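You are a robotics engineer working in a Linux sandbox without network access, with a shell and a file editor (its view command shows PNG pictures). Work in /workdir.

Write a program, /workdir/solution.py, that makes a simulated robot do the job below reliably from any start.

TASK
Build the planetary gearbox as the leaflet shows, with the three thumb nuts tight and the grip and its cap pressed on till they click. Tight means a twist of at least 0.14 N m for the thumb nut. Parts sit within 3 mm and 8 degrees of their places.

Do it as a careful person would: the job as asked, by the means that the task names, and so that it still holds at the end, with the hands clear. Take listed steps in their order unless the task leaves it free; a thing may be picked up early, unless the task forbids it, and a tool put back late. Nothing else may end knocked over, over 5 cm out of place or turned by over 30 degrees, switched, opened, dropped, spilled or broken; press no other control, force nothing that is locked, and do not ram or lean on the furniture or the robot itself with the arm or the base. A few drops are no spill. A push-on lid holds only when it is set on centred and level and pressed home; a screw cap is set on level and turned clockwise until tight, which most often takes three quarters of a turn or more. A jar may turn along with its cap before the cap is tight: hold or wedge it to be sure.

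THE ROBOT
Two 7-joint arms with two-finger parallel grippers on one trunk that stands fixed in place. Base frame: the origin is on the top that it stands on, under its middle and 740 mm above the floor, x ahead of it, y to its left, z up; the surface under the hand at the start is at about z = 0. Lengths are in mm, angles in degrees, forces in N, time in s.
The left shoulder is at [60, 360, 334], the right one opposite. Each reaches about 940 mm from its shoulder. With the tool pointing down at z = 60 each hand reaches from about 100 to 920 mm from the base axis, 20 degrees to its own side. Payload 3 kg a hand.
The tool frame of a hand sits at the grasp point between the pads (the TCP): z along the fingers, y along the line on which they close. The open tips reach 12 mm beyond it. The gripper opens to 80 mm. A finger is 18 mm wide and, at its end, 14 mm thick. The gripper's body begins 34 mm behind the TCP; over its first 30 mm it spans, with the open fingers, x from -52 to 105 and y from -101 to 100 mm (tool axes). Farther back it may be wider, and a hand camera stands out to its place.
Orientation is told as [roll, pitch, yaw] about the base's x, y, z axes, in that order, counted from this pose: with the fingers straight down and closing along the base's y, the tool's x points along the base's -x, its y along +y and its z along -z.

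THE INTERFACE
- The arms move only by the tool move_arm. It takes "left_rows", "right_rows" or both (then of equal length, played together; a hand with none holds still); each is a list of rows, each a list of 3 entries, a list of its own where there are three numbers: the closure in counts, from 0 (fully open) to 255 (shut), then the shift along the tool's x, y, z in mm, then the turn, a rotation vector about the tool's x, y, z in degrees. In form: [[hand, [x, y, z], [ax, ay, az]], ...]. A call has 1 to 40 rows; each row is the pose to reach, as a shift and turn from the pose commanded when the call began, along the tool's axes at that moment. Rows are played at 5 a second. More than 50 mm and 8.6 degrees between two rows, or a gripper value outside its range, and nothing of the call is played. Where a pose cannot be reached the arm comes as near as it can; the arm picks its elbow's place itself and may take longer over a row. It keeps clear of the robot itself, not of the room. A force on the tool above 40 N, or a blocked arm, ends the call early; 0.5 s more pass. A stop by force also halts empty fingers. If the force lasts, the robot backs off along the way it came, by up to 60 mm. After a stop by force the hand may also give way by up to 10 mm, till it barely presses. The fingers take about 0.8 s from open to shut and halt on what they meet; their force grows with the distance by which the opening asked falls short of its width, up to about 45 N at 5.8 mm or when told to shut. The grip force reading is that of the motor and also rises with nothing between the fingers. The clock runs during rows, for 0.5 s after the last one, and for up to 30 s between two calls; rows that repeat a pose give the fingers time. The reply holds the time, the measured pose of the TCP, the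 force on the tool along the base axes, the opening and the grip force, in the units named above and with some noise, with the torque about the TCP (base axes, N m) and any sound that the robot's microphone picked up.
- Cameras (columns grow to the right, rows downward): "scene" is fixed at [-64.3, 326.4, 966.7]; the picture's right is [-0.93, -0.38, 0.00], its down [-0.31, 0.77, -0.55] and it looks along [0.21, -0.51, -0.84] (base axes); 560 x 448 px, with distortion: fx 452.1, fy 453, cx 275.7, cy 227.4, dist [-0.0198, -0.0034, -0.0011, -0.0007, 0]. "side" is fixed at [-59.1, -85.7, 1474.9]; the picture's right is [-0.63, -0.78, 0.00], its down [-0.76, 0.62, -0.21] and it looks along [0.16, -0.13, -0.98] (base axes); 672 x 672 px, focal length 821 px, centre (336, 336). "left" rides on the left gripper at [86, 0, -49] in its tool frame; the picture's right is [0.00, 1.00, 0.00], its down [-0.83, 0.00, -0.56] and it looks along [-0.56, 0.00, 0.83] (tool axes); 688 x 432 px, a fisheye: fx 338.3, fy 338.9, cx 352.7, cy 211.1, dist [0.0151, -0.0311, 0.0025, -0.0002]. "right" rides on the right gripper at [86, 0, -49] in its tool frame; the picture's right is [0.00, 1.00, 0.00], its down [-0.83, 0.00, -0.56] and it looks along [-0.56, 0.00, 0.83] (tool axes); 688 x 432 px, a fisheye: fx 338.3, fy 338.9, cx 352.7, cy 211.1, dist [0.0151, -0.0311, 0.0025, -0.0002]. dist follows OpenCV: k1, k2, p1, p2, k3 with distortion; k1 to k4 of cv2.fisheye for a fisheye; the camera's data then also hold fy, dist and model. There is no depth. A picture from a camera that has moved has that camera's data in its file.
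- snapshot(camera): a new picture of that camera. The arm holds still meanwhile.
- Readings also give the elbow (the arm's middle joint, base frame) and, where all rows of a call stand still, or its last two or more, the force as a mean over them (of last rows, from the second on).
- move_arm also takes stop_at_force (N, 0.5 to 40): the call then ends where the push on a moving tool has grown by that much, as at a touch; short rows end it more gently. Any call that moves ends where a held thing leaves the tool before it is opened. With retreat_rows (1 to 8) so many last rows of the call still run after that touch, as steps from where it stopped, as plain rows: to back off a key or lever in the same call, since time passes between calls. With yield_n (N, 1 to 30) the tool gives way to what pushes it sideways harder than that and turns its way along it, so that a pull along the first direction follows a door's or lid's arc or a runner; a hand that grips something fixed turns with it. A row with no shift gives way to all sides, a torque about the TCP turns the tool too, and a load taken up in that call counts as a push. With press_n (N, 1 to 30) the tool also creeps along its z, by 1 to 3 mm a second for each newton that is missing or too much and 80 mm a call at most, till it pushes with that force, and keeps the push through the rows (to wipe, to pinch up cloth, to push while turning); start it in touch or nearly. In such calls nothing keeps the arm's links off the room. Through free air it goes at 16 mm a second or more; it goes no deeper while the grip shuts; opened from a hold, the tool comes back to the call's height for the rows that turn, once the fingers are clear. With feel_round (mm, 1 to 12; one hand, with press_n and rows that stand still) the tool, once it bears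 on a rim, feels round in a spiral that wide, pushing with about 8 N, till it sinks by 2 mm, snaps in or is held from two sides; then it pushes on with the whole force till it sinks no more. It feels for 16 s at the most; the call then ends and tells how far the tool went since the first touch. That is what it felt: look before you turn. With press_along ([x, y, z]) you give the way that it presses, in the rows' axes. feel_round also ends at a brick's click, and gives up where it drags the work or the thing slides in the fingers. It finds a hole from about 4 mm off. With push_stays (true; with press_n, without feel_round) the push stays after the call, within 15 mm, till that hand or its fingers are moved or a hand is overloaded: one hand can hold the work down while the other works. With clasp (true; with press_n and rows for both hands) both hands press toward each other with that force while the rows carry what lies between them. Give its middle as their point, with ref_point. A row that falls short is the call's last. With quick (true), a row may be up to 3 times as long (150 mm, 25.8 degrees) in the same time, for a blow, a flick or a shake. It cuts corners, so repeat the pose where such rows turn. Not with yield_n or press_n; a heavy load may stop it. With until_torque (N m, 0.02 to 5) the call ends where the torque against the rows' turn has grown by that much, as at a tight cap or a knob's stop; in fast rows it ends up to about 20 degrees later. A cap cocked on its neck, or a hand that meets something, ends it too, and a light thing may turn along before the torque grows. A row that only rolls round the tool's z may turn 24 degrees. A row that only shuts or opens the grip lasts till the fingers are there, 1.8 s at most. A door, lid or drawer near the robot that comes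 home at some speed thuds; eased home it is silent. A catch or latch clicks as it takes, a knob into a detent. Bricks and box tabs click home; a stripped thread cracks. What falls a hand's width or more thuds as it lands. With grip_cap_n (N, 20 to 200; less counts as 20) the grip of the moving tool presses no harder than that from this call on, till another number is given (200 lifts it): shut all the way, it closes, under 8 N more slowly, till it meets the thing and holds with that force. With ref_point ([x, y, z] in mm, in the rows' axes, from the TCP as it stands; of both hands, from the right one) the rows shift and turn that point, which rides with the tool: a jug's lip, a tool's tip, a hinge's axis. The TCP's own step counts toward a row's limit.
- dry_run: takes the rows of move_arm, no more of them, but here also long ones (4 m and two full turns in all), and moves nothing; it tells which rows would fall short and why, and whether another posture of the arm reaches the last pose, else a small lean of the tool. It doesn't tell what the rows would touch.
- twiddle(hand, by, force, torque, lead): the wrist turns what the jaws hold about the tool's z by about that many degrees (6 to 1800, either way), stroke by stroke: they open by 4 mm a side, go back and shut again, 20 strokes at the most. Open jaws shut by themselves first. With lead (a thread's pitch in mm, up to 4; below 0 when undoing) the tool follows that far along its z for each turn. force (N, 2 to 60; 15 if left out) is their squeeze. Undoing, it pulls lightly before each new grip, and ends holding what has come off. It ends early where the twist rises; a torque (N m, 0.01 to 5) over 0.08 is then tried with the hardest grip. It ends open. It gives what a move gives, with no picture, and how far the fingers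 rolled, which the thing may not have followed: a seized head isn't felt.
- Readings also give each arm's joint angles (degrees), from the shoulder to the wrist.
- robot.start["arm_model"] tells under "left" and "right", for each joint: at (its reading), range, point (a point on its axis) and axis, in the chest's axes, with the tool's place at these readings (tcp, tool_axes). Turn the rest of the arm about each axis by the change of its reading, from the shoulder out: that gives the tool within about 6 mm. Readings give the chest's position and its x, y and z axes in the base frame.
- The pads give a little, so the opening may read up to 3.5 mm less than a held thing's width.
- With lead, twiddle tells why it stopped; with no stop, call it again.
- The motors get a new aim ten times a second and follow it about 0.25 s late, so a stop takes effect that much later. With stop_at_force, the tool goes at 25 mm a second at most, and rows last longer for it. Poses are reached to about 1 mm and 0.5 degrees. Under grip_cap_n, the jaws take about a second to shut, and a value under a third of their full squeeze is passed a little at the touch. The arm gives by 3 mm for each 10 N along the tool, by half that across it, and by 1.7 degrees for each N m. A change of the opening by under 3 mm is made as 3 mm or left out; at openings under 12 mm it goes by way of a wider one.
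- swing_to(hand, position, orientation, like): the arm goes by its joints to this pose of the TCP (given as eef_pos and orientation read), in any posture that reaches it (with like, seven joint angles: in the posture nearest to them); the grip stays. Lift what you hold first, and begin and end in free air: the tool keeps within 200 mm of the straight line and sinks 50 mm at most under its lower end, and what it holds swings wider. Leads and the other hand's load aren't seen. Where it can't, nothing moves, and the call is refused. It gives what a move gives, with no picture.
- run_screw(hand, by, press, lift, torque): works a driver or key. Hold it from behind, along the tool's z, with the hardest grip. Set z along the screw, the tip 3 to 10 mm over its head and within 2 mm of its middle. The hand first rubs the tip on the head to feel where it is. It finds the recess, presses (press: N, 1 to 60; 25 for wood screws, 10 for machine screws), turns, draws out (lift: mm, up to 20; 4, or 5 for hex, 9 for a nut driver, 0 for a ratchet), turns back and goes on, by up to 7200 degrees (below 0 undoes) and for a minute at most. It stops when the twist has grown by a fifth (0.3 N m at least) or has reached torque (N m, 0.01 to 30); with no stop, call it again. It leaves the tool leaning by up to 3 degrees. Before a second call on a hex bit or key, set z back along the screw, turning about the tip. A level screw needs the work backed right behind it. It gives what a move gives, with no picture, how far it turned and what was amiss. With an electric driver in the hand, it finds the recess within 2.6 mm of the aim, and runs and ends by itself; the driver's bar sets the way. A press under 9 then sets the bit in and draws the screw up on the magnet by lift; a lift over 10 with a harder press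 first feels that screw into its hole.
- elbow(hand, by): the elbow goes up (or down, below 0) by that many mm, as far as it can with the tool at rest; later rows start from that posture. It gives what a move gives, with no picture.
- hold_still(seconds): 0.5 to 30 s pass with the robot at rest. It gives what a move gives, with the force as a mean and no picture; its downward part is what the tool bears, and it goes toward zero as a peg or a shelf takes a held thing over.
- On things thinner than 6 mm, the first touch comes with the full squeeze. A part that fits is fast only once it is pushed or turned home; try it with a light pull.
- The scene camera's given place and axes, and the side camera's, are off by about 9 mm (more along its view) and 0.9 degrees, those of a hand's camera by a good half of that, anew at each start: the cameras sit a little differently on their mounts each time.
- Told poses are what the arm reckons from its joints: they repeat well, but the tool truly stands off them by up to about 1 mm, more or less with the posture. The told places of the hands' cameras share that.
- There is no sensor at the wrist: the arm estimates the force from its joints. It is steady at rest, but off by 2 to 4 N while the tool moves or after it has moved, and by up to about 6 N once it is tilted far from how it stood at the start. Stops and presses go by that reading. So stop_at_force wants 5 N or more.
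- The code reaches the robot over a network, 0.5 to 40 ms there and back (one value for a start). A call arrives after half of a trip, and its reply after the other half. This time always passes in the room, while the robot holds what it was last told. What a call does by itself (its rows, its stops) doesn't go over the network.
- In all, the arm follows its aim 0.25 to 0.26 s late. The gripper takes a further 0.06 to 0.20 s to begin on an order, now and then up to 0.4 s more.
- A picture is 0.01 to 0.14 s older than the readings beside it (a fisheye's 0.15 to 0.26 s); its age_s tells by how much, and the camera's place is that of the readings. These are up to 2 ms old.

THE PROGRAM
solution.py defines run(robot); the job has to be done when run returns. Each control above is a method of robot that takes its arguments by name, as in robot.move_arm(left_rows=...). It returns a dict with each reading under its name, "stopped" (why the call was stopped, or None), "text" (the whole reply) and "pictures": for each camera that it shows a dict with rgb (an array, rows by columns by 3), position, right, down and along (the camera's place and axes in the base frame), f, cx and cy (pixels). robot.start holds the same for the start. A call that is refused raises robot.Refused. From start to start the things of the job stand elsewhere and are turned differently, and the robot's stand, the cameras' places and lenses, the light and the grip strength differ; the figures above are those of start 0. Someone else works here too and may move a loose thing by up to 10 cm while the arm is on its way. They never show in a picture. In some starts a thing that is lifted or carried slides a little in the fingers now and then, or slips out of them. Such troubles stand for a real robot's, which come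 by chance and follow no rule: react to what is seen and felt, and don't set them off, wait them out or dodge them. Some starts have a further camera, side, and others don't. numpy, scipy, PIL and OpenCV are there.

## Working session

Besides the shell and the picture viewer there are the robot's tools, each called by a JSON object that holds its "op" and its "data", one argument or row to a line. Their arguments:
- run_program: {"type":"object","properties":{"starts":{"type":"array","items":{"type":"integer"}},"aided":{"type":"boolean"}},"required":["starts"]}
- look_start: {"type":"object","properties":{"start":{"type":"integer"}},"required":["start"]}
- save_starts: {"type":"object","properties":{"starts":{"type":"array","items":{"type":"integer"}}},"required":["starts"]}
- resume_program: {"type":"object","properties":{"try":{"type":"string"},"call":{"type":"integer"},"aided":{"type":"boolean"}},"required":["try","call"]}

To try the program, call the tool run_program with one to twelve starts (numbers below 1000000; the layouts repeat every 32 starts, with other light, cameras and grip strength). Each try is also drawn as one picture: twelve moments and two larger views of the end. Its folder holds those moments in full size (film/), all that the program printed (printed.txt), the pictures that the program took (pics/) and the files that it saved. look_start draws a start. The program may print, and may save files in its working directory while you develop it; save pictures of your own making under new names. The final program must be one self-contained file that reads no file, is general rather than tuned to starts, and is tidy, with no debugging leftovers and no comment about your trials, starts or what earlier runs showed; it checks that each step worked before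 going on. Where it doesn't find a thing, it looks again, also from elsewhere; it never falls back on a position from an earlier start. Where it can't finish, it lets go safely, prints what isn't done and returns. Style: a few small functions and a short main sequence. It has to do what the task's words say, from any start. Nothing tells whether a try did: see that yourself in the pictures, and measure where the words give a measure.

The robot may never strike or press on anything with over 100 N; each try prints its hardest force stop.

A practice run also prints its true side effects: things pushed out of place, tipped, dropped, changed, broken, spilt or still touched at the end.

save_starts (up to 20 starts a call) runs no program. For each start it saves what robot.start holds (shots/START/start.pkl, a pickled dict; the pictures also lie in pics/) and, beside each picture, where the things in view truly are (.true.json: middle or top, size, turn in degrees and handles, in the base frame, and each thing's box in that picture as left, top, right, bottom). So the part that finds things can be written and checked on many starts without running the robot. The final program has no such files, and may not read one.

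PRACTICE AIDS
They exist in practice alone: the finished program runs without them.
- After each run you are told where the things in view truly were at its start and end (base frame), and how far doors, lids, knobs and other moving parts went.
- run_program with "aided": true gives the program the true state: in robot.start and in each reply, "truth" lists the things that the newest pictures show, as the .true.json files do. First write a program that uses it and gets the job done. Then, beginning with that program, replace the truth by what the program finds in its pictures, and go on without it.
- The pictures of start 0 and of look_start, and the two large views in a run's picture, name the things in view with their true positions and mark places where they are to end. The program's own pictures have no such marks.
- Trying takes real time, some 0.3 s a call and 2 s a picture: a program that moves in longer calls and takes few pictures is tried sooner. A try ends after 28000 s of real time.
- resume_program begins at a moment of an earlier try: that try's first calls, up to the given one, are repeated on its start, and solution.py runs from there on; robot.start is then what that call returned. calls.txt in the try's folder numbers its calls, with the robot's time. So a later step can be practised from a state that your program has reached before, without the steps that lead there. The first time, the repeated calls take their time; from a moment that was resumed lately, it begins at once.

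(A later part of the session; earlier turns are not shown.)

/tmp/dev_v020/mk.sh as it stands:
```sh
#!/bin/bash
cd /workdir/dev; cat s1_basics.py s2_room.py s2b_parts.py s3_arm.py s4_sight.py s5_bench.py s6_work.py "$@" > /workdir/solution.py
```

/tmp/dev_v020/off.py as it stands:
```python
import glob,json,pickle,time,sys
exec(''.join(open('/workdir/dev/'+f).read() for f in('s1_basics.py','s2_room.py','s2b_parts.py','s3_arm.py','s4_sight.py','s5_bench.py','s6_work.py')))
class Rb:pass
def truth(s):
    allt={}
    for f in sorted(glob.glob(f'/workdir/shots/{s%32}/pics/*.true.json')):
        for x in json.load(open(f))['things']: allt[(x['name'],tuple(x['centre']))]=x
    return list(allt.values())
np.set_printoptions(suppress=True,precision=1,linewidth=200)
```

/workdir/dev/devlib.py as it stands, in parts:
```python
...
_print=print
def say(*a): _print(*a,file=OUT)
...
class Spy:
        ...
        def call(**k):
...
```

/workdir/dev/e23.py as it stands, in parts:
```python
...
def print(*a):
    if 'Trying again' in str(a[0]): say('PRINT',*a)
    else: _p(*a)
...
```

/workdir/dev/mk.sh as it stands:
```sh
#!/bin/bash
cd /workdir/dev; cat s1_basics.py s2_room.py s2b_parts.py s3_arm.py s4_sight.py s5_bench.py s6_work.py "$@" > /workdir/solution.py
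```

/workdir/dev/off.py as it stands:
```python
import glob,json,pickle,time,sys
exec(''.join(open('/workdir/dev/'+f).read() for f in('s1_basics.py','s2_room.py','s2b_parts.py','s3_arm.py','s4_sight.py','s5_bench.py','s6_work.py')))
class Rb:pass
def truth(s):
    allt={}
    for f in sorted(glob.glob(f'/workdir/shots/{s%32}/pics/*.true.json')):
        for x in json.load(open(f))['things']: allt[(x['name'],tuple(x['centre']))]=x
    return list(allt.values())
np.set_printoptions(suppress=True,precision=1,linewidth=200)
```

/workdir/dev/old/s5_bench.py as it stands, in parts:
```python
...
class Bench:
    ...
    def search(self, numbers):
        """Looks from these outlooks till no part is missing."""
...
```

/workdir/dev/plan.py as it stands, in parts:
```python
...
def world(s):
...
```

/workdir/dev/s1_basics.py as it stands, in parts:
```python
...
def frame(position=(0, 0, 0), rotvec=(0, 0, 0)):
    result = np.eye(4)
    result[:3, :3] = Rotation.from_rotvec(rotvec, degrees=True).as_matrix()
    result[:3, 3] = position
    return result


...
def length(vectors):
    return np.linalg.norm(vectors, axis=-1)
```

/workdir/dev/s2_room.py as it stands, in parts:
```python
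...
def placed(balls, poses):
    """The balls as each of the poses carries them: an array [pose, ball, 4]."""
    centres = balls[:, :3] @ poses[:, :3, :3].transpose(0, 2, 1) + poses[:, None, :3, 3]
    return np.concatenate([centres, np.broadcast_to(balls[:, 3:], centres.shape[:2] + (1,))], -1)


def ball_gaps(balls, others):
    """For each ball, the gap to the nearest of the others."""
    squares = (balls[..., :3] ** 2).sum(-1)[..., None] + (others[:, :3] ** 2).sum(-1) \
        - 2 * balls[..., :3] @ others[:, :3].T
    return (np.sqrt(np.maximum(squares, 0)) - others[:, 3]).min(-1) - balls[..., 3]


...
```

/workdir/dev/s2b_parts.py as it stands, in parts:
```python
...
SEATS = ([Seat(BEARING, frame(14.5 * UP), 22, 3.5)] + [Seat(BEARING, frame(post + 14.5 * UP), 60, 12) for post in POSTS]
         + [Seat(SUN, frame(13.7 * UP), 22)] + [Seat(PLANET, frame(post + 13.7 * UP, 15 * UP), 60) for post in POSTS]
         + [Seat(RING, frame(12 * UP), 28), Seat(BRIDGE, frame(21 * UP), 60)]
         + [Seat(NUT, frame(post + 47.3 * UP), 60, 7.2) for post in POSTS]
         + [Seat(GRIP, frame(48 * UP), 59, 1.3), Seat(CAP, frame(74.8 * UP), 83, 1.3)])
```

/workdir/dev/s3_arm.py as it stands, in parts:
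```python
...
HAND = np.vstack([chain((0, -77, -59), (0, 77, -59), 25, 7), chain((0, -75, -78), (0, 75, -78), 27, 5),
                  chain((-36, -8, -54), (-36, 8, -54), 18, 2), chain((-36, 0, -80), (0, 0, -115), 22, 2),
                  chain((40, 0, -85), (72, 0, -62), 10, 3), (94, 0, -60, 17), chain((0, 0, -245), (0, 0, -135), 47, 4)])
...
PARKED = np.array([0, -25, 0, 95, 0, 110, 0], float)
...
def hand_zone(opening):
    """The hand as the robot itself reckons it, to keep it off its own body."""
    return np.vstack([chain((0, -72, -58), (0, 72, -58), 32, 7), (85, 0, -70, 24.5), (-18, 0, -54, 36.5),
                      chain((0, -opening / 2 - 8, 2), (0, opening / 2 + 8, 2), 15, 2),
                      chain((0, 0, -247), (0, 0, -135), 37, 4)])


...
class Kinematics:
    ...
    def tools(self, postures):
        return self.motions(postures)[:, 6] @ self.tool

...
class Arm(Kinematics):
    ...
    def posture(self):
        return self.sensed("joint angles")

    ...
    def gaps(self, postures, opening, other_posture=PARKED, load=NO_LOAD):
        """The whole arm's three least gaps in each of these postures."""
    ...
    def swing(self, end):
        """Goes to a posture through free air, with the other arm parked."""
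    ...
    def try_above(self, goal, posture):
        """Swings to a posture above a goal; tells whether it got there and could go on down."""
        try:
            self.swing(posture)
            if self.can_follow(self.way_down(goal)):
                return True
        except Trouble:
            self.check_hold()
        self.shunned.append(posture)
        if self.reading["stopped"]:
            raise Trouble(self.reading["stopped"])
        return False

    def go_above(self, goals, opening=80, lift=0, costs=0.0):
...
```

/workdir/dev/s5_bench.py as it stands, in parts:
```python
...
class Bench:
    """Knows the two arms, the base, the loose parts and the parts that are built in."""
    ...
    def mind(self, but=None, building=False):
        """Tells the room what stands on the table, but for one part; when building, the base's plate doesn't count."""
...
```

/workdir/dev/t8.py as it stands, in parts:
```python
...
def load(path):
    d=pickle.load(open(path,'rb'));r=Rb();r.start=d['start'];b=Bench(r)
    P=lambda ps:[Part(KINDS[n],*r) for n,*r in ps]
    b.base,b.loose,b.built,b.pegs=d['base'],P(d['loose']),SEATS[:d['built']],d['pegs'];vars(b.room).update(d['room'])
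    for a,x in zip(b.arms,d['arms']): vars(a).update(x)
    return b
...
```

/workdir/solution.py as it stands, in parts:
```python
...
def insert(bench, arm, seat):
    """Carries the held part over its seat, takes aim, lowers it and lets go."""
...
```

{"op": "resume_program", "data": {
  "try": "042_start340",
  "call": 567
}}

```text
start 340: the program ran to its end; ended at 925 s after 7 calls; force stops 0; side effects: gearbox nut is still touched; picture: runs/044_start340/film.png
truly, at the start (base frame, mm): skate bearing middle [202.0, -19.0, 19.0], turned -92.0 degrees; skate bearing middle [201.0, -55.0, 19.0], turned -92.0 degrees; skate bearing middle [200.0, -91.0, 19.0], turned -92.0 degrees; skate bearing middle [198.0, -127.0, 19.0], turned -92.0 degrees; sun gear middle [412.0, -147.0, 23.0], turned 37.0 degrees; planet gear middle [380.0, -253.0, 12.0], turned -170.0 degrees; planet gear middle [149.0, 127.0, 12.0], turned -157.0 degrees; planet gear middle [152.0, -228.0, 12.0], turned 72.0 degrees; ring gear middle [280.0, 279.0, 8.0], turned -95.0 degrees; three-armed bridge middle [446.0, 27.0, 13.0], turned 132.0 degrees; thumb nut middle [411.0, 382.0, 7.0], turned 179.0 degrees; thumb nut middle [262.0, 439.0, 7.0], turned 138.0 degrees; thumb nut middle [346.0, 453.0, 7.0], turned 123.0 degrees; hand grip middle [417.0, 187.0, 18.0], turned 100.0 degrees; centre cap middle [302.0, -221.0, 8.0], turned 130.0 degrees; gearbox leaflet middle [643.0, 38.0, 133.0], turned -90.0 degrees
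truly, at the end (base frame, mm): sun gear middle [340.0, 100.0, 36.0], turned 90.0 degrees; planet gear middle [382.0, 100.0, 26.0], turned -121.0 degrees; planet gear middle [319.0, 136.0, 26.0], turned -119.0 degrees; planet gear middle [319.0, 63.0, 26.0], turned 30.0 degrees; ring gear middle [340.0, 100.0, 20.0], turned -120.0 degrees; three-armed bridge middle [335.0, 91.0, 34.0], turned 150.0 degrees; thumb nut middle [382.0, 100.0, 54.0], turned 133.0 degrees; thumb nut middle [309.0, 318.0, 85.0], turned 147.0 degrees; thumb nut middle [319.0, 136.0, 54.0], turned -159.0 degrees; hand grip middle [417.0, 187.0, 18.0], turned 100.0 degrees; centre cap middle [302.0, -221.0, 8.0], turned 130.0 degrees; bearing holder middle [200.0, -73.0, 10.0], turned -92.0 degrees; notebook middle [620.0, 580.0, 7.0], turned -12.0 degrees; gearbox leaflet middle [643.0, 38.0, 133.0], turned -90.0 degrees
left_eef_pos [307.2, 318.1, 93.5]
left_orientation [9.7, -1.1, -110.9]
left_joint angles [66.0, 2.8, -77.4, 165.1, -126.3, -11.0, 5.4]
left_elbow [147.0, 362.0, 649.0]
right_joint angles [0.3, -25.1, -0.1, 95.2, -0.2, 109.9, 0.2]
right_eef_pos [421.4, -359.5, 656.8]
[-40, 0, 0] every row is in reach
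[40, 0, 0] every row is in reach
[0, -40, 0] every row is in reach
[0, 40, 0] every row is in reach
[0, 0, -40] every row is in reach
[0, 0, 40] every row is in reach
```

```bash
cd /workdir; cp dev/old/v042/solution.py solution.py
```

```text
(no output)
```

```bash
cd /workdir/dev; cat > t59.py <<'E'
exec(open('plan.py').read().split("if __name__")[0])
b=world(20);A=b.arms[1]
print(A.low,A.high)
q=np.array([66.0, 2.8, -77.4, 165.1, -126.3, -11.0, 5.4])
print(A.tools(q)[0][:3,3],A.gaps(q[None],23)[:,0])
links=A.links(q);print(links[0])
print('links-zones',ball_gaps(links[:,6:],b.room.zones))
balls=np.concatenate([links,placed(HAND,A.tools(q))],1)
own=length(balls[:, 14:, None, :3] - links[:, None, :6, :3]) - balls[:, 14:, None, 3] - links[:, None, :6, 3]
print('own',own.min(2))
print('hand-zones',ball_gaps(placed(hand_zone(23),A.tools(q)),b.room.zones))
E
python3 t59.py; python3 - <<'E'
import json,glob
for f in sorted(glob.glob('/workdir/runs/042_start340/pics/*.json'))[-3:]: print(f,open(f).read()[:600])
E
grep -h REFUSED ../runs/03[0-9]*/out.txt | sed 's/^#[0-9]* //' | cut -c1-130 | sort | uniq -c | sort -rn | head; grep -c "near the robot" ../runs/03[0-9]*/out.txt | grep -v ":0"; grep -l "near the robot" ../runs/0[34]*/printed.txt
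```

```text
[-164.  -99. -164.    6. -164.  -33. -209.] [164.  99. 164. 174. 164. 179. 119.]
[307.6 317.8  93.7] [190.6  64.2  38.8]
[[ -2.1 332.3 333.9  60. ]
 [ 60.  360.  333.9  60. ]
 [122.1 387.7 333.9  60. ]
 [ 62.5 354.3 460.2  58. ]
 [ 64.  351.2 531.2  58. ]
 [ 65.4 348.  602.2  58. ]
 [158.  308.2 646.1  57. ]
 [147.2 362.1 648.7  57. ]
 [136.3 415.9 651.3  57. ]
 [245.3 384.9 587.7  57. ]
 [256.9 389.6 539.3  57. ]
 [268.5 394.3 490.9  57. ]
 [335.6 373.8 443.1  48. ]
 [350.9 376.  398.8  48. ]
 [366.1 378.2 354.5  48. ]
 [381.4 380.4 310.1  48. ]
 [315.1 413.  297.3  50. ]]
links-zones [[236.4 232.4 236.8 216.1 184.3 157.8 192.8 189.6 193.5 204.2 140.6]]
own [[137.1 152.5  88.1 140.1 150.2 162.6 176.8 192.8 210.1 228.5 121.2 138.2 159.8 184.8 212.5 185.  194.3 165.  137.2 175.6 187.7 200.7 202.4  49.8  59.6  76.4  98.5]]
hand-zones [[ 38.8  61.6  84.7 107.9 131.3 154.8 178.4 147.2 100.4 115.1 152.4 107.6 110.4 116.4 110.1]]
/workdir/runs/042_start340/pics/779_left.json {"position": [257.4, -148.0, 64.9], "right": [0.8682, 0.4964, -0.0003], "down": [0.4112, -0.7187, 0.5607], "along": [0.278, -0.4869, -0.828], "f": 338.3, "cx": 352.7, "cy": 211.1, "fy": 338.9, "dist": [0.0151, -0.0311, 0.0025, -0.0002], "model": "fisheye", "age_s": 0.199}
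/workdir/runs/042_start340/pics/784_left.json {"position": [279.2, 160.5, 163.6], "right": [0.7065, 0.7077, -0.0039], "down": [0.5871, -0.5831, 0.5616], "along": [0.3951, -0.399, -0.8274], "f": 338.3, "cx": 352.7, "cy": 211.1, "fy": 338.9, "dist": [0.0151, -0.0311, 0.0025, -0.0002], "model": "fisheye", "age_s": 0.189}
/workdir/runs/042_start340/pics/793_left.json {"position": [266.8, 140.7, 206.8], "right": [0.5, 0.866, 0.0023], "down": [0.7173, -0.4158, 0.5591], "along": [0.4852, -0.2779, -0.8291], "f": 338.3, "cx": 352.7, "cy": 211.1, "fy": 338.9, "dist": [0.0151, -0.0311, 0.0025, -0.0002], "model": "fisheye", "age_s": 0.183}
    229 REFUSED swing_to it found no way there; nothing moved
../runs/030_start195/out.txt:6
../runs/030_start195/printed.txt
../runs/042_start340/printed.txt
```

```bash
cd /workdir/dev; grep -n -B12 -A14 "near the robot" ../runs/030_start195/out.txt | cut -c1-250 | head -90
```

```text
555-#617 l swing close_ups t1035.0 [-50.7, 155.3, 99.3] [5.2, -3.5, -178.7] F [-0.2, 0.2, -0.2] Mz 0.21 w 37.7 
556-#617 REFUSED swing_to it found no way there; nothing moved
557-#619 l move_ close_ups t1043.7 [-41.8, 195.8, 100.1] [0.4, -0.2, -179.8] F [-0.6, -0.1, 0.5] Mz 0.1 w 37.7 
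558-#622 picture 109 close_ups q [  36   12  100  166  141  -20 -186]
559-   fit examine thumb nut at [-37.59 197.21   0.33] yaw 1.0 tilt [-3.8   0.01] moved [-0.98  0.31  0.07] in tool [ 4.67 -2.09 99.75] share [1. 1. 1.]
560-   fit examine thumb nut at [-39.16 197.31  18.31] yaw 0.1 tilt [ 5.91 -0.78] moved [0.8  0.05 0.38] in tool [ 3.03 -2.07 81.76] share [1.   1.   0.98]
561-   fit examine thumb nut at [-37.11 197.28  14.  ] yaw 0.3 tilt [-0. -0.] moved [1.17 0.2  0.  ] in tool [ 5.09 -2.06 86.07] share [1.   1.   0.27]
562-   fit examine thumb nut at [-38.12 197.21   0.  ] yaw 0.8 tilt [0. 0.] moved [0.16 0.13 0.  ] in tool [  4.14  -2.1  100.07] share [1.   1.   0.99]
563-EXAMINE thumb nut [-38.12 197.21   7.  ] tilt 0 score 1.00 low 0.0 TRUE [('thumb nut', [-39.0, 197.0, 7.0], 0)]
564-PLAN thumb nut [-38.12 197.21   0.  ] 1.00 left cost 15.7 lean 0 open 36.6 suits True
565-#623 l move_ grip t1053.0 [-41.9, 195.8, 100.1] [0.4, -0.2, -179.8] F [-0.4, -0.1, 0.5] Mz 0.09 w 37.7 
566-#624 l swing approach t1055.1 [-52.8, 160.0, 91.3] [-1.6, -5.2, -121.3] F [0.8, 0.1, 0.6] Mz 0.16 w 37.7 
567:#625 l swing approach t1056.7 [-57.1, 133.5, 89.9] [-6.8, -6.4, -85.9] F [0.4, 0.0, -0.6] Mz 0.13 w 37.7 {'stopped': "stopped (left hand): the arm was blocked (arm near the robot's body); the commanded pose is now the measured one"}
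568:PRINT Trying again, since stopped (left hand): the arm was blocked (arm near the robot's body); the commanded pose is now the measured one.
569-PLAN thumb nut [-38.12 197.21   0.  ] 1.00 left cost 15.4 lean 0 open 36.6 suits True
570-#626 l move_ grip t1064.2 [-57.0, 133.6, 89.9] [-6.8, -6.4, -85.9] F [0.2, 0.0, -0.8] Mz 0.13 w 37.7 
571:#627 l swing approach t1068.7 [-117.0, 90.5, 107.0] [-15.2, -4.6, -69.1] F [-0.3, -0.1, 0.5] Mz 0.16 w 37.7 {'stopped': "stopped (left hand): the arm was blocked (arm near the robot's body); the commanded pose is now the measured one"}
572:PRINT Trying again, since stopped (left hand): the arm was blocked (arm near the robot's body); the commanded pose is now the measured one.
573-PLAN thumb nut [-38.12 197.21   0.  ] 1.00 left cost 15.4 lean 0 open 36.6 suits True
574-#628 l move_ grip t1077.0 [-117.0, 90.4, 107.0] [-15.2, -4.6, -69.1] F [-0.3, -0.1, 0.5] Mz 0.18 w 37.7 
575:#629 l swing approach t1078.0 [-117.2, 91.3, 106.7] [-15.1, -3.8, -67.1] F [-0.1, 0.5, 0.6] Mz 0.13 w 37.7 {'stopped': "stopped (left hand): the arm was blocked (arm near the robot's body); the commanded pose is now the measured one"}
576:PRINT Trying again, since stopped (left hand): the arm was blocked (arm near the robot's body); the commanded pose is now the measured one.
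577-PLAN thumb nut [-38.12 197.21   0.  ] 1.00 left cost 4.1 lean 42 open 36.6 suits False
578-#630 l move_ grip t1085.6 [-117.2, 91.5, 106.7] [-15.1, -3.8, -67.0] F [-0.1, 0.6, 0.7] Mz 0.14 w 37.7 
579-#631 l swing approach t1089.4 [-215.5, 96.9, 130.7] [-25.3, -3.9, -70.3] F [1.3, 1.6, 0.4] Mz 0.15 w 37.7 
580-#632 l swing approach t1091.3 [-284.4, 126.8, 115.5] [-33.8, 2.4, -109.4] F [0.3, 0.0, 0.6] Mz 0.16 w 37.7 
581-#633 l swing approach t1093.2 [-199.0, 228.4, 92.4] [-27.2, 28.1, -147.2] F [-0.5, -0.1, -1.0] Mz -0.02 w 37.7 
582-#634 l swing approach t1095.2 [-13.8, 193.0, 136.2] [6.9, 65.9, -156.7] F [-0.5, 1.2, -2.7] Mz -0.17 w 37.7 
583-#635 l swing approach t1096.5 [-60.9, 183.6, 88.4] [0.0, 41.9, -149.1] F [0.7, 0.8, -1.3] Mz 0.04 w 37.7 
584-#638 picture 110 approach q [129   2   3 162 -13  58  -5]
585-#640 l move_ pick_up t1099.7 [-49.6, 191.0, 31.5] [0.0, 41.9, -149.9] F [-0.5, -0.6, -1.2] Mz 0.05 w 37.7 
586-#641 l move_ pick_up stop_at_force=10 t1101.2 [-42.4, 195.0, 18.6] [0.0, 41.9, -149.9] F [-0.8, -0.1, -0.7] Mz 0.2 w 37.7 
587-#643 picture 111 pick_up q [128  16   2 162 -21  43   0]
588-   fit pick_up thumb nut at [-38.24 197.36   0.09] yaw 0.0 tilt [0. 0.] moved [ 0.16 -0.19  0.09] in tool [-8.87  0.21 16.9 ] share [1. 1.]
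589-#644 l move_ grip t1103.7 [-42.4, 195.1, 18.6] [0.0, 41.9, -150.0] F [-0.9, -0.5, -0.5] Mz 0.21 w 23.5 
590-#646 picture 112 pick_up q [128  16   2 162 -21  43   0]
```

```bash
cd /workdir/dev; cat > t60.py <<'E'
exec(open('plan.py').read().split("if __name__")[0])
import re
b=world(20);A=b.arms[1]
def fore(q):
    links=A.links(q);balls=placed(np.vstack([HAND]),A.tools(q))[:,:-4]
    g=length(balls[:,:,None,:3]-links[:,None,9:16,:3])-balls[:,:,None,3]-links[:,None,9:16,3]
    return g
q=np.array([66.0, 2.8, -77.4, 165.1, -126.3, -11.0, 5.4])
g=fore(q)[0];print(g.min(),np.unravel_index(g.argmin(),g.shape))
Q=[]
for f in glob.glob('../runs/03[0-9]*/out.txt'):
    for l in open(f):
        m=re.search(r'picture \d+ \w+ q \[(.*)\]',l)
        if m: Q.append(list(map(int,m.group(1).split())))
Q=np.array(Q,float);print(len(Q));G=fore(Q).min((1,2))
for k in np.argsort(G)[:12]: print(Q[k],G[k])
print('lowest q6');U=Q[np.argsort(Q[:,5])[:25]];print(U)
print('highest q4');U=Q[np.argsort(-Q[:,3])[:8]];print(U)
E
python3 t60.py
```

```text
77.30767188255854 (np.int64(11), np.int64(6))
10863
[ 44.  72.  25.  47.  12. 124.  38.] 56.12359670077478
[ 52.  36.   3. 100.  22.  56.  50.] 60.26133169401834
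[ 83.  39. -33. 142.  16.  -7.  50.] 60.26133169401834
[ 83.  39. -33. 142.  16.  -7.  50.] 60.26133169401834
[ 49.   8.   0. 143.   0.  28.  50.] 60.26133169401834
[ 50.   9.   0. 143.   0.  28.  50.] 60.26133169401837
[120.  31. -60. 153.  15.  -3.  50.] 60.26133169401837
[-11. -18.   0. 164.   0.  34.  50.] 60.261331694018395
[ 50.   5.   0. 157.  -1.  18.  50.] 60.261331694018395
[ 52.  -1.  -1. 156.   0.  24.  50.] 60.261331694018395
[ 95.  47. -32. 124.   0.  -7.  50.] 60.26133169401842
[ 95.  47. -32. 124.   0.  -7.  50.] 60.26133169401842
lowest q6
[[   1.   20.  -50.  143. -146.  -28.  -22.]
 [  27.   20.  -45.  144. -145.  -26.   -3.]
 [  18.   20.  -45.  145. -145.  -25.  -12.]
 [   6.   18.  -47.  148. -146.  -24.  -12.]
 [ -56.   14.   47.  150.  152.  -23.    2.]
 [  16.   17.  -46.  148. -147.  -23.    1.]
 [ -19.   16.  -47.  150. -147.  -22.   -6.]
 [  24.   13.  -44.  153. -152.  -20.   -2.]
 [  27.   14.  -47.  153. -150.  -20.   -3.]
 [  23.   13.  -43.  152. -153.  -20.    0.]
 [  36.   12.  100.  166.  141.  -20. -186.]
 [  -6.   12.  -45.  154. -153.  -20.   -2.]
 [  34.    6.  -64.  159. -164.  -19.  -15.]
 [  30.   10.   43.  156.  158.  -18.    4.]
 [ -20.   27.  -31.  144. -131.  -18.  -40.]
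 [  30.   11.   44.  155.  156.  -18.    6.]
 [ -20.   27.  -31.  144. -131.  -18.  -40.]
 [  31.   10.   42.  155.  157.  -18.    5.]
 [   6.    8.  -47.  159. -158.  -17.   13.]
 [  11.    8.  -38.  158. -162.  -17.   16.]
 [   6.   28.  -26.  144. -131.  -16.  -20.]
 [   6.   28.  -26.  144. -131.  -16.  -20.]
 [  -4.   27.  -25.  145. -130.  -15.  -30.]
 [  -4.   27.  -25.  145. -130.  -15.  -30.]
 [ 112.   40.  -35.  143.   12.  -15.   45.]]
highest q4
[[-26. -64. -24. 173. -23.  97.  43.]
 [-25. -64. -25. 173. -23.  97.  45.]
 [-25. -64. -25. 173. -23.  97.  44.]
 [  7. -43.  29. 172.  25.  50.  -5.]
 [  7. -43.  29. 172.  25.  51.  -5.]
 [  8. -43.  28. 172.  25.  50.  -4.]
 [-14.  -7. -30. 172. -15.  15.  -3.]
 [-12.  -2.  -8. 171.  -1.  11.  -4.]]
```

```bash
cd /workdir/dev; cat > e24.py <<'E'

print=_print
def run(robot):
    class R:
        start=pickle.load(open('/workdir/shots/20/start.pkl','rb'))
        def __getattr__(s,n): return getattr(robot,n)
    b=Bench(R());A=b.arms[1];b.base=frame((340,100,0));b.room.middle=b.base[:3,3];b.room.leaflet=frame((547,38,0));b.mind()
    for a in b.arms: a.reading=robot.hold_still(seconds=0.5);a.aim=a.pose
    A.closure=255;q0=A.posture
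    def sw(q):
        g=A.tools(q)[0];an=Rotation.from_matrix(g[:3,:3]*[-1,1,-1]).as_euler('xyz',degrees=True)
        try: s=A.call('swing_to',hand='left',position=g[:3,3].tolist(),orientation=an.tolist(),like=q.tolist())
        except Trouble as t: return 'REF'
        return 'BLK' if s else 'ok'
    out=[]
    for j in range(7):
        for s in (-1,1):
            q=q0.copy();q[j]+=s*(3 if j in(1,3) else 12);r=sw(q);out.append(f'{j+1}{"-+"[s>0]}:{r}')
            if r!='REF': out[-1]+='/'+sw(q0)
    print(*out,A.posture)
    end=np.array([-20,5,0,150,0,30,0.])
    for k in range(1,13):
        q=q0+(end-q0)*k/12;r=sw(q);print(k,r,q.round(),A.posture.round(),A.tools(q)[0][:3,3].round(),A.gaps(q[None],23)[:,0].round())
E
./mk.sh devlib.py e24.py
```

```text
(no output)
```

{"op": "resume_program", "data": {
  "try": "042_start340",
  "call": 567
}}

```text
start 340: the program ran to its end; ended at 944 s after 35 calls; force stops 0; side effects: gearbox nut is still touched; picture: runs/045_start340/film.png
truly, at the start (base frame, mm): skate bearing middle [202.0, -19.0, 19.0], turned -92.0 degrees; skate bearing middle [201.0, -55.0, 19.0], turned -92.0 degrees; skate bearing middle [200.0, -91.0, 19.0], turned -92.0 degrees; skate bearing middle [198.0, -127.0, 19.0], turned -92.0 degrees; sun gear middle [412.0, -147.0, 23.0], turned 37.0 degrees; planet gear middle [380.0, -253.0, 12.0], turned -170.0 degrees; planet gear middle [149.0, 127.0, 12.0], turned -157.0 degrees; planet gear middle [152.0, -228.0, 12.0], turned 72.0 degrees; ring gear middle [280.0, 279.0, 8.0], turned -95.0 degrees; three-armed bridge middle [446.0, 27.0, 13.0], turned 132.0 degrees; thumb nut middle [411.0, 382.0, 7.0], turned 179.0 degrees; thumb nut middle [262.0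, 439.0, 7.0], turned 138.0 degrees; thumb nut middle [346.0, 453.0, 7.0], turned 123.0 degrees; hand grip middle [417.0, 187.0, 18.0], turned 100.0 degrees; centre cap middle [302.0, -221.0, 8.0], turned 130.0 degrees; gearbox leaflet middle [643.0, 38.0, 133.0], turned -90.0 degrees
truly, at the end (base frame, mm): sun gear middle [340.0, 100.0, 36.0], turned 90.0 degrees; planet gear middle [382.0, 100.0, 26.0], turned -121.0 degrees; planet gear middle [319.0, 136.0, 26.0], turned -119.0 degrees; planet gear middle [319.0, 63.0, 26.0], turned 30.0 degrees; ring gear middle [340.0, 100.0, 20.0], turned -120.0 degrees; three-armed bridge middle [335.0, 91.0, 34.0], turned 150.0 degrees; thumb nut middle [382.0, 100.0, 54.0], turned 133.0 degrees; thumb nut middle [450.0, 503.0, 106.0], turned -82.0 degrees; thumb nut middle [319.0, 136.0, 54.0], turned -159.0 degrees; hand grip middle [417.0, 187.0, 18.0], turned 100.0 degrees; centre cap middle [302.0, -221.0, 8.0], turned 130.0 degrees; notebook middle [620.0, 580.0, 7.0], turned -12.0 degrees
1-:BLK/ok 1+:ok/REF 2-:REF 2+:REF 3-:ok/REF 3+:ok/REF 4-:ok/REF 4+:REF 5-:ok/REF 5+:REF 6-:REF 6+:ok/REF 7-:REF 7+:REF [  65.2    3.7  -75.6  164.4 -129.1    0.3    9.3]
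1 REF [  59.    3.  -71.  164. -116.   -8.    5.] [  65.    4.  -76.  164. -129.    0.    9.] [344. 327.  95.] [176. 106.  69.]
2 REF [  52.    3.  -64.  163. -105.   -4.    4.] [  65.    4.  -76.  164. -129.    0.    9.] [377. 342.  97.] [151. 135.  99.]
3 ok [ 44.   3. -58. 161. -95.  -1.   4.] [ 41.   3. -55. 161. -95.  -1.   4.] [405. 362. 101.] [131. 163. 120.]
4 ok [ 37.   4. -52. 160. -84.   3.   4.] [ 40.   4. -55. 160. -84.   2.   3.] [427. 384. 104.] [116. 175. 132.]
5 ok [ 30.   4. -45. 159. -74.   6.   3.] [ 29.   4. -44. 159. -73.   6.   2.] [444. 408. 107.] [105. 185. 145.]
6 ok [ 23.   4. -39. 158. -63.  10.   3.] [ 28.   4. -44. 158. -62.   9.   2.] [455. 432. 110.] [101. 198. 158.]
7 ok [ 16.   4. -32. 156. -53.  13.   2.] [ 17.   4. -33. 156. -52.  13.   2.] [461. 454. 112.] [103. 214. 172.]
8 ok [  9.   4. -26. 155. -42.  16.   2.] [ 15.   5. -32. 155. -41.  16.   1.] [462. 473. 113.] [102. 229. 186.]
9 ok [  2.   4. -19. 154. -32.  20.   1.] [  1.   4. -19. 154. -32.  20.   2.] [461. 487. 114.] [101. 244. 196.]
10 ok [ -6.   5. -13. 153. -21.  23.   1.] [ -0.   5. -18. 153. -20.  23.   0.] [457. 497. 114.] [101. 252. 200.]
11 ok [-13.   5.  -6. 151. -11.  27.   0.] [-12.   5.  -7. 151. -11.  26.   1.] [454. 502. 114.] [102. 250. 205.]
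12 ok [-20.   5.   0. 150.   0.  30.  -0.] [-14.   5.  -6. 150.   1.  30.  -1.] [451. 502. 114.] [103. 250. 209.]
```

```bash
cd /workdir; cp dev/old/v042/solution.py solution.py
```

```text
(no output)
```

```bash
cd /workdir/dev; cat > e24.py <<'E'

def run(robot):
    class R:
        start=pickle.load(open('/workdir/shots/20/start.pkl','rb'))
        def __getattr__(s,n): return getattr(robot,n)
    b=Bench(Spy(R()));A=b.arms[1];b.base=frame((340,100,0));b.room.middle=b.base[:3,3];b.room.leaflet=frame((547,38,0));b.built=SEATS[:12];b.mind()
    for a in b.arms: a.reading=robot.hold_still(seconds=0.5);a.aim=a.pose
    A.closure=255;q0=A.posture
    for f in (0.3,0.2,0.4):
        try:
            A.swing(q0+f*(PARKED-q0));say('OUT',f,A.posture)
        except Trouble as t: say('FAIL',f,t)
        for _ in range(3):
            try: A.swing(q0);break
            except Trouble as t: say('back',t)
        say('now',A.posture);q0=A.posture
    _print(open('out.txt').read().replace("the commanded pose is now the measured one",""))
E
./mk.sh devlib.py e24.py
```

```text
(no output)
```

{"op": "resume_program", "data": {
  "try": "042_start340",
  "call": 567
}}

```text
start 340: the program ran to its end; ended at 963 s after 17 calls; force stops 0; side effects: none; picture: runs/046_start340/film.png
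truly, at the start (base frame, mm): skate bearing middle [202.0, -19.0, 19.0], turned -92.0 degrees; skate bearing middle [201.0, -55.0, 19.0], turned -92.0 degrees; skate bearing middle [200.0, -91.0, 19.0], turned -92.0 degrees; skate bearing middle [198.0, -127.0, 19.0], turned -92.0 degrees; sun gear middle [412.0, -147.0, 23.0], turned 37.0 degrees; planet gear middle [380.0, -253.0, 12.0], turned -170.0 degrees; planet gear middle [149.0, 127.0, 12.0], turned -157.0 degrees; planet gear middle [152.0, -228.0, 12.0], turned 72.0 degrees; ring gear middle [280.0, 279.0, 8.0], turned -95.0 degrees; three-armed bridge middle [446.0, 27.0, 13.0], turned 132.0 degrees; thumb nut middle [411.0, 382.0, 7.0], turned 179.0 degrees; thumb nut middle [262.0, 439.0, 7.0], turned 138.0 degrees; thumb nut middle [346.0, 453.0, 7.0], turned 123.0 degrees; hand grip middle [417.0, 187.0, 18.0], turned 100.0 degrees; centre cap middle [302.0, -221.0, 8.0], turned 130.0 degrees; gearbox leaflet middle [643.0, 38.0, 133.0], turned -90.0 degrees
truly, at the end (base frame, mm): sun gear middle [340.0, 100.0, 36.0], turned 90.0 degrees; planet gear middle [382.0, 100.0, 26.0], turned -121.0 degrees; planet gear middle [319.0, 136.0, 26.0], turned -119.0 degrees; planet gear middle [319.0, 63.0, 26.0], turned 30.0 degrees; ring gear middle [340.0, 100.0, 20.0], turned -120.0 degrees; three-armed bridge middle [335.0, 91.0, 34.0], turned 150.0 degrees; thumb nut middle [382.0, 100.0, 54.0], turned 133.0 degrees; thumb nut middle [510.0, 287.0, 7.0], turned -2.0 degrees; thumb nut middle [319.0, 136.0, 54.0], turned -159.0 degrees; hand grip middle [417.0, 187.0, 18.0], turned 100.0 degrees; centre cap middle [302.0, -221.0, 8.0], turned 130.0 degrees; bearing holder middle [200.0, -73.0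, 10.0], turned -92.0 degrees; notebook middle [620.0, 580.0, 7.0], turned -12.0 degrees; gearbox leaflet middle [643.0, 38.0, 133.0], turned -90.0 degrees
#0 REFUSED swing_to it found no way there; nothing moved
#2 l move_ ask t934.5 [567.2, 431.6, 233.6] [40.7, 11.6, -61.7] F [-1.7, -0.4, -1.8] Mz -0.02 w 23.6 
OUT 0.3 [ 58.9  -8.4 -66.4 144.1 -89.6  28.1   3.5]
#2 REFUSED swing_to it found no way there; nothing moved
#4 l move_ ask t943.1 [306.9, 317.4, 93.8] [9.8, -1.4, -110.9] F [-1.9, -0.7, -0.5] Mz 0.15 w 23.6 
now [  60.1    2.5  -71.3  164.8 -127.7  -11.     6.9]
#5 l swing ask t944.4 [509.6, 385.0, 171.7] [33.0, 12.0, -80.0] F [-1.9, -1.7, -2.9] Mz 0.05 w 23.6 
OUT 0.2 [  45.1   -2.5  -54.1  150.6 -102.6   12.6    6. ]
#6 l swing ask t945.8 [306.9, 317.4, 94.1] [9.7, -1.3, -111.1] F [0.0, 0.3, -1.9] Mz 0.09 w 23.6 
now [  52.6    2.4  -62.5  163.7 -132.1  -11.    12.4]
#6 REFUSED swing_to it found no way there; nothing moved
#8 l move_ ask t954.3 [607.4, 468.6, 326.2] [49.5, 6.0, -44.5] F [-2.1, -0.3, -2.7] Mz 0.03 w 23.6 
OUT 0.4 [ 50.2 -11.9 -54.7 136.  -82.1  41.5   7.8]
#8 REFUSED swing_to it found no way there; nothing moved
#10 l move_ ask t962.1 [345.6, 323.3, 100.1] [14.1, 2.5, -107.5] F [0.3, -2.0, -0.7] Mz 0.15 w 0.0 {'stopped': 'stopped in row 37 (left hand): the held thing left the tool; ', 'heard': 'thud'}
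back stopped in row 37 (left hand): the held thing left the tool; 
#11 l swing ask t962.9 [306.6, 317.1, 94.5] [9.8, -1.3, -111.1] F [-0.2, 0.6, 0.3] Mz -0.05 w 0.0 
now [  48.     2.   -57.6  163.5 -133.7  -10.9   14.3]
```

```bash
cd /workdir; cp dev/old/v042/solution.py solution.py
```

```text
(no output)
```

```bash
cd /workdir/dev; python3 - <<'E'
s=open('s3_arm.py').read()
a='''        self.shunned.append(posture)
        if self.reading["stopped"]:
'''
b='''        self.shunned.append(posture)
        if "blocked" in (self.reading["stopped"] or ""):
            self.swing(self.posture + 0.3 * (PARKED - self.posture))  # out of the corner that it has got into
        if self.reading["stopped"]:
'''
assert s.count(a)==1
open('s3_arm.py','w').write(s.replace(a,b))
E
./mk.sh; mkdir -p old/v047; cp s*.py ../solution.py old/v047/; awk 'length>125' ../solution.py; python3 -c "import sys;sys.path.insert(0,'/workdir');import solution"; diff old/v042/solution.py ../solution.py
```

```text
654a655,656
>         if "blocked" in (self.reading["stopped"] or ""):
>             self.swing(self.posture + 0.3 * (PARKED - self.posture))  # out of the corner that it has got into
```

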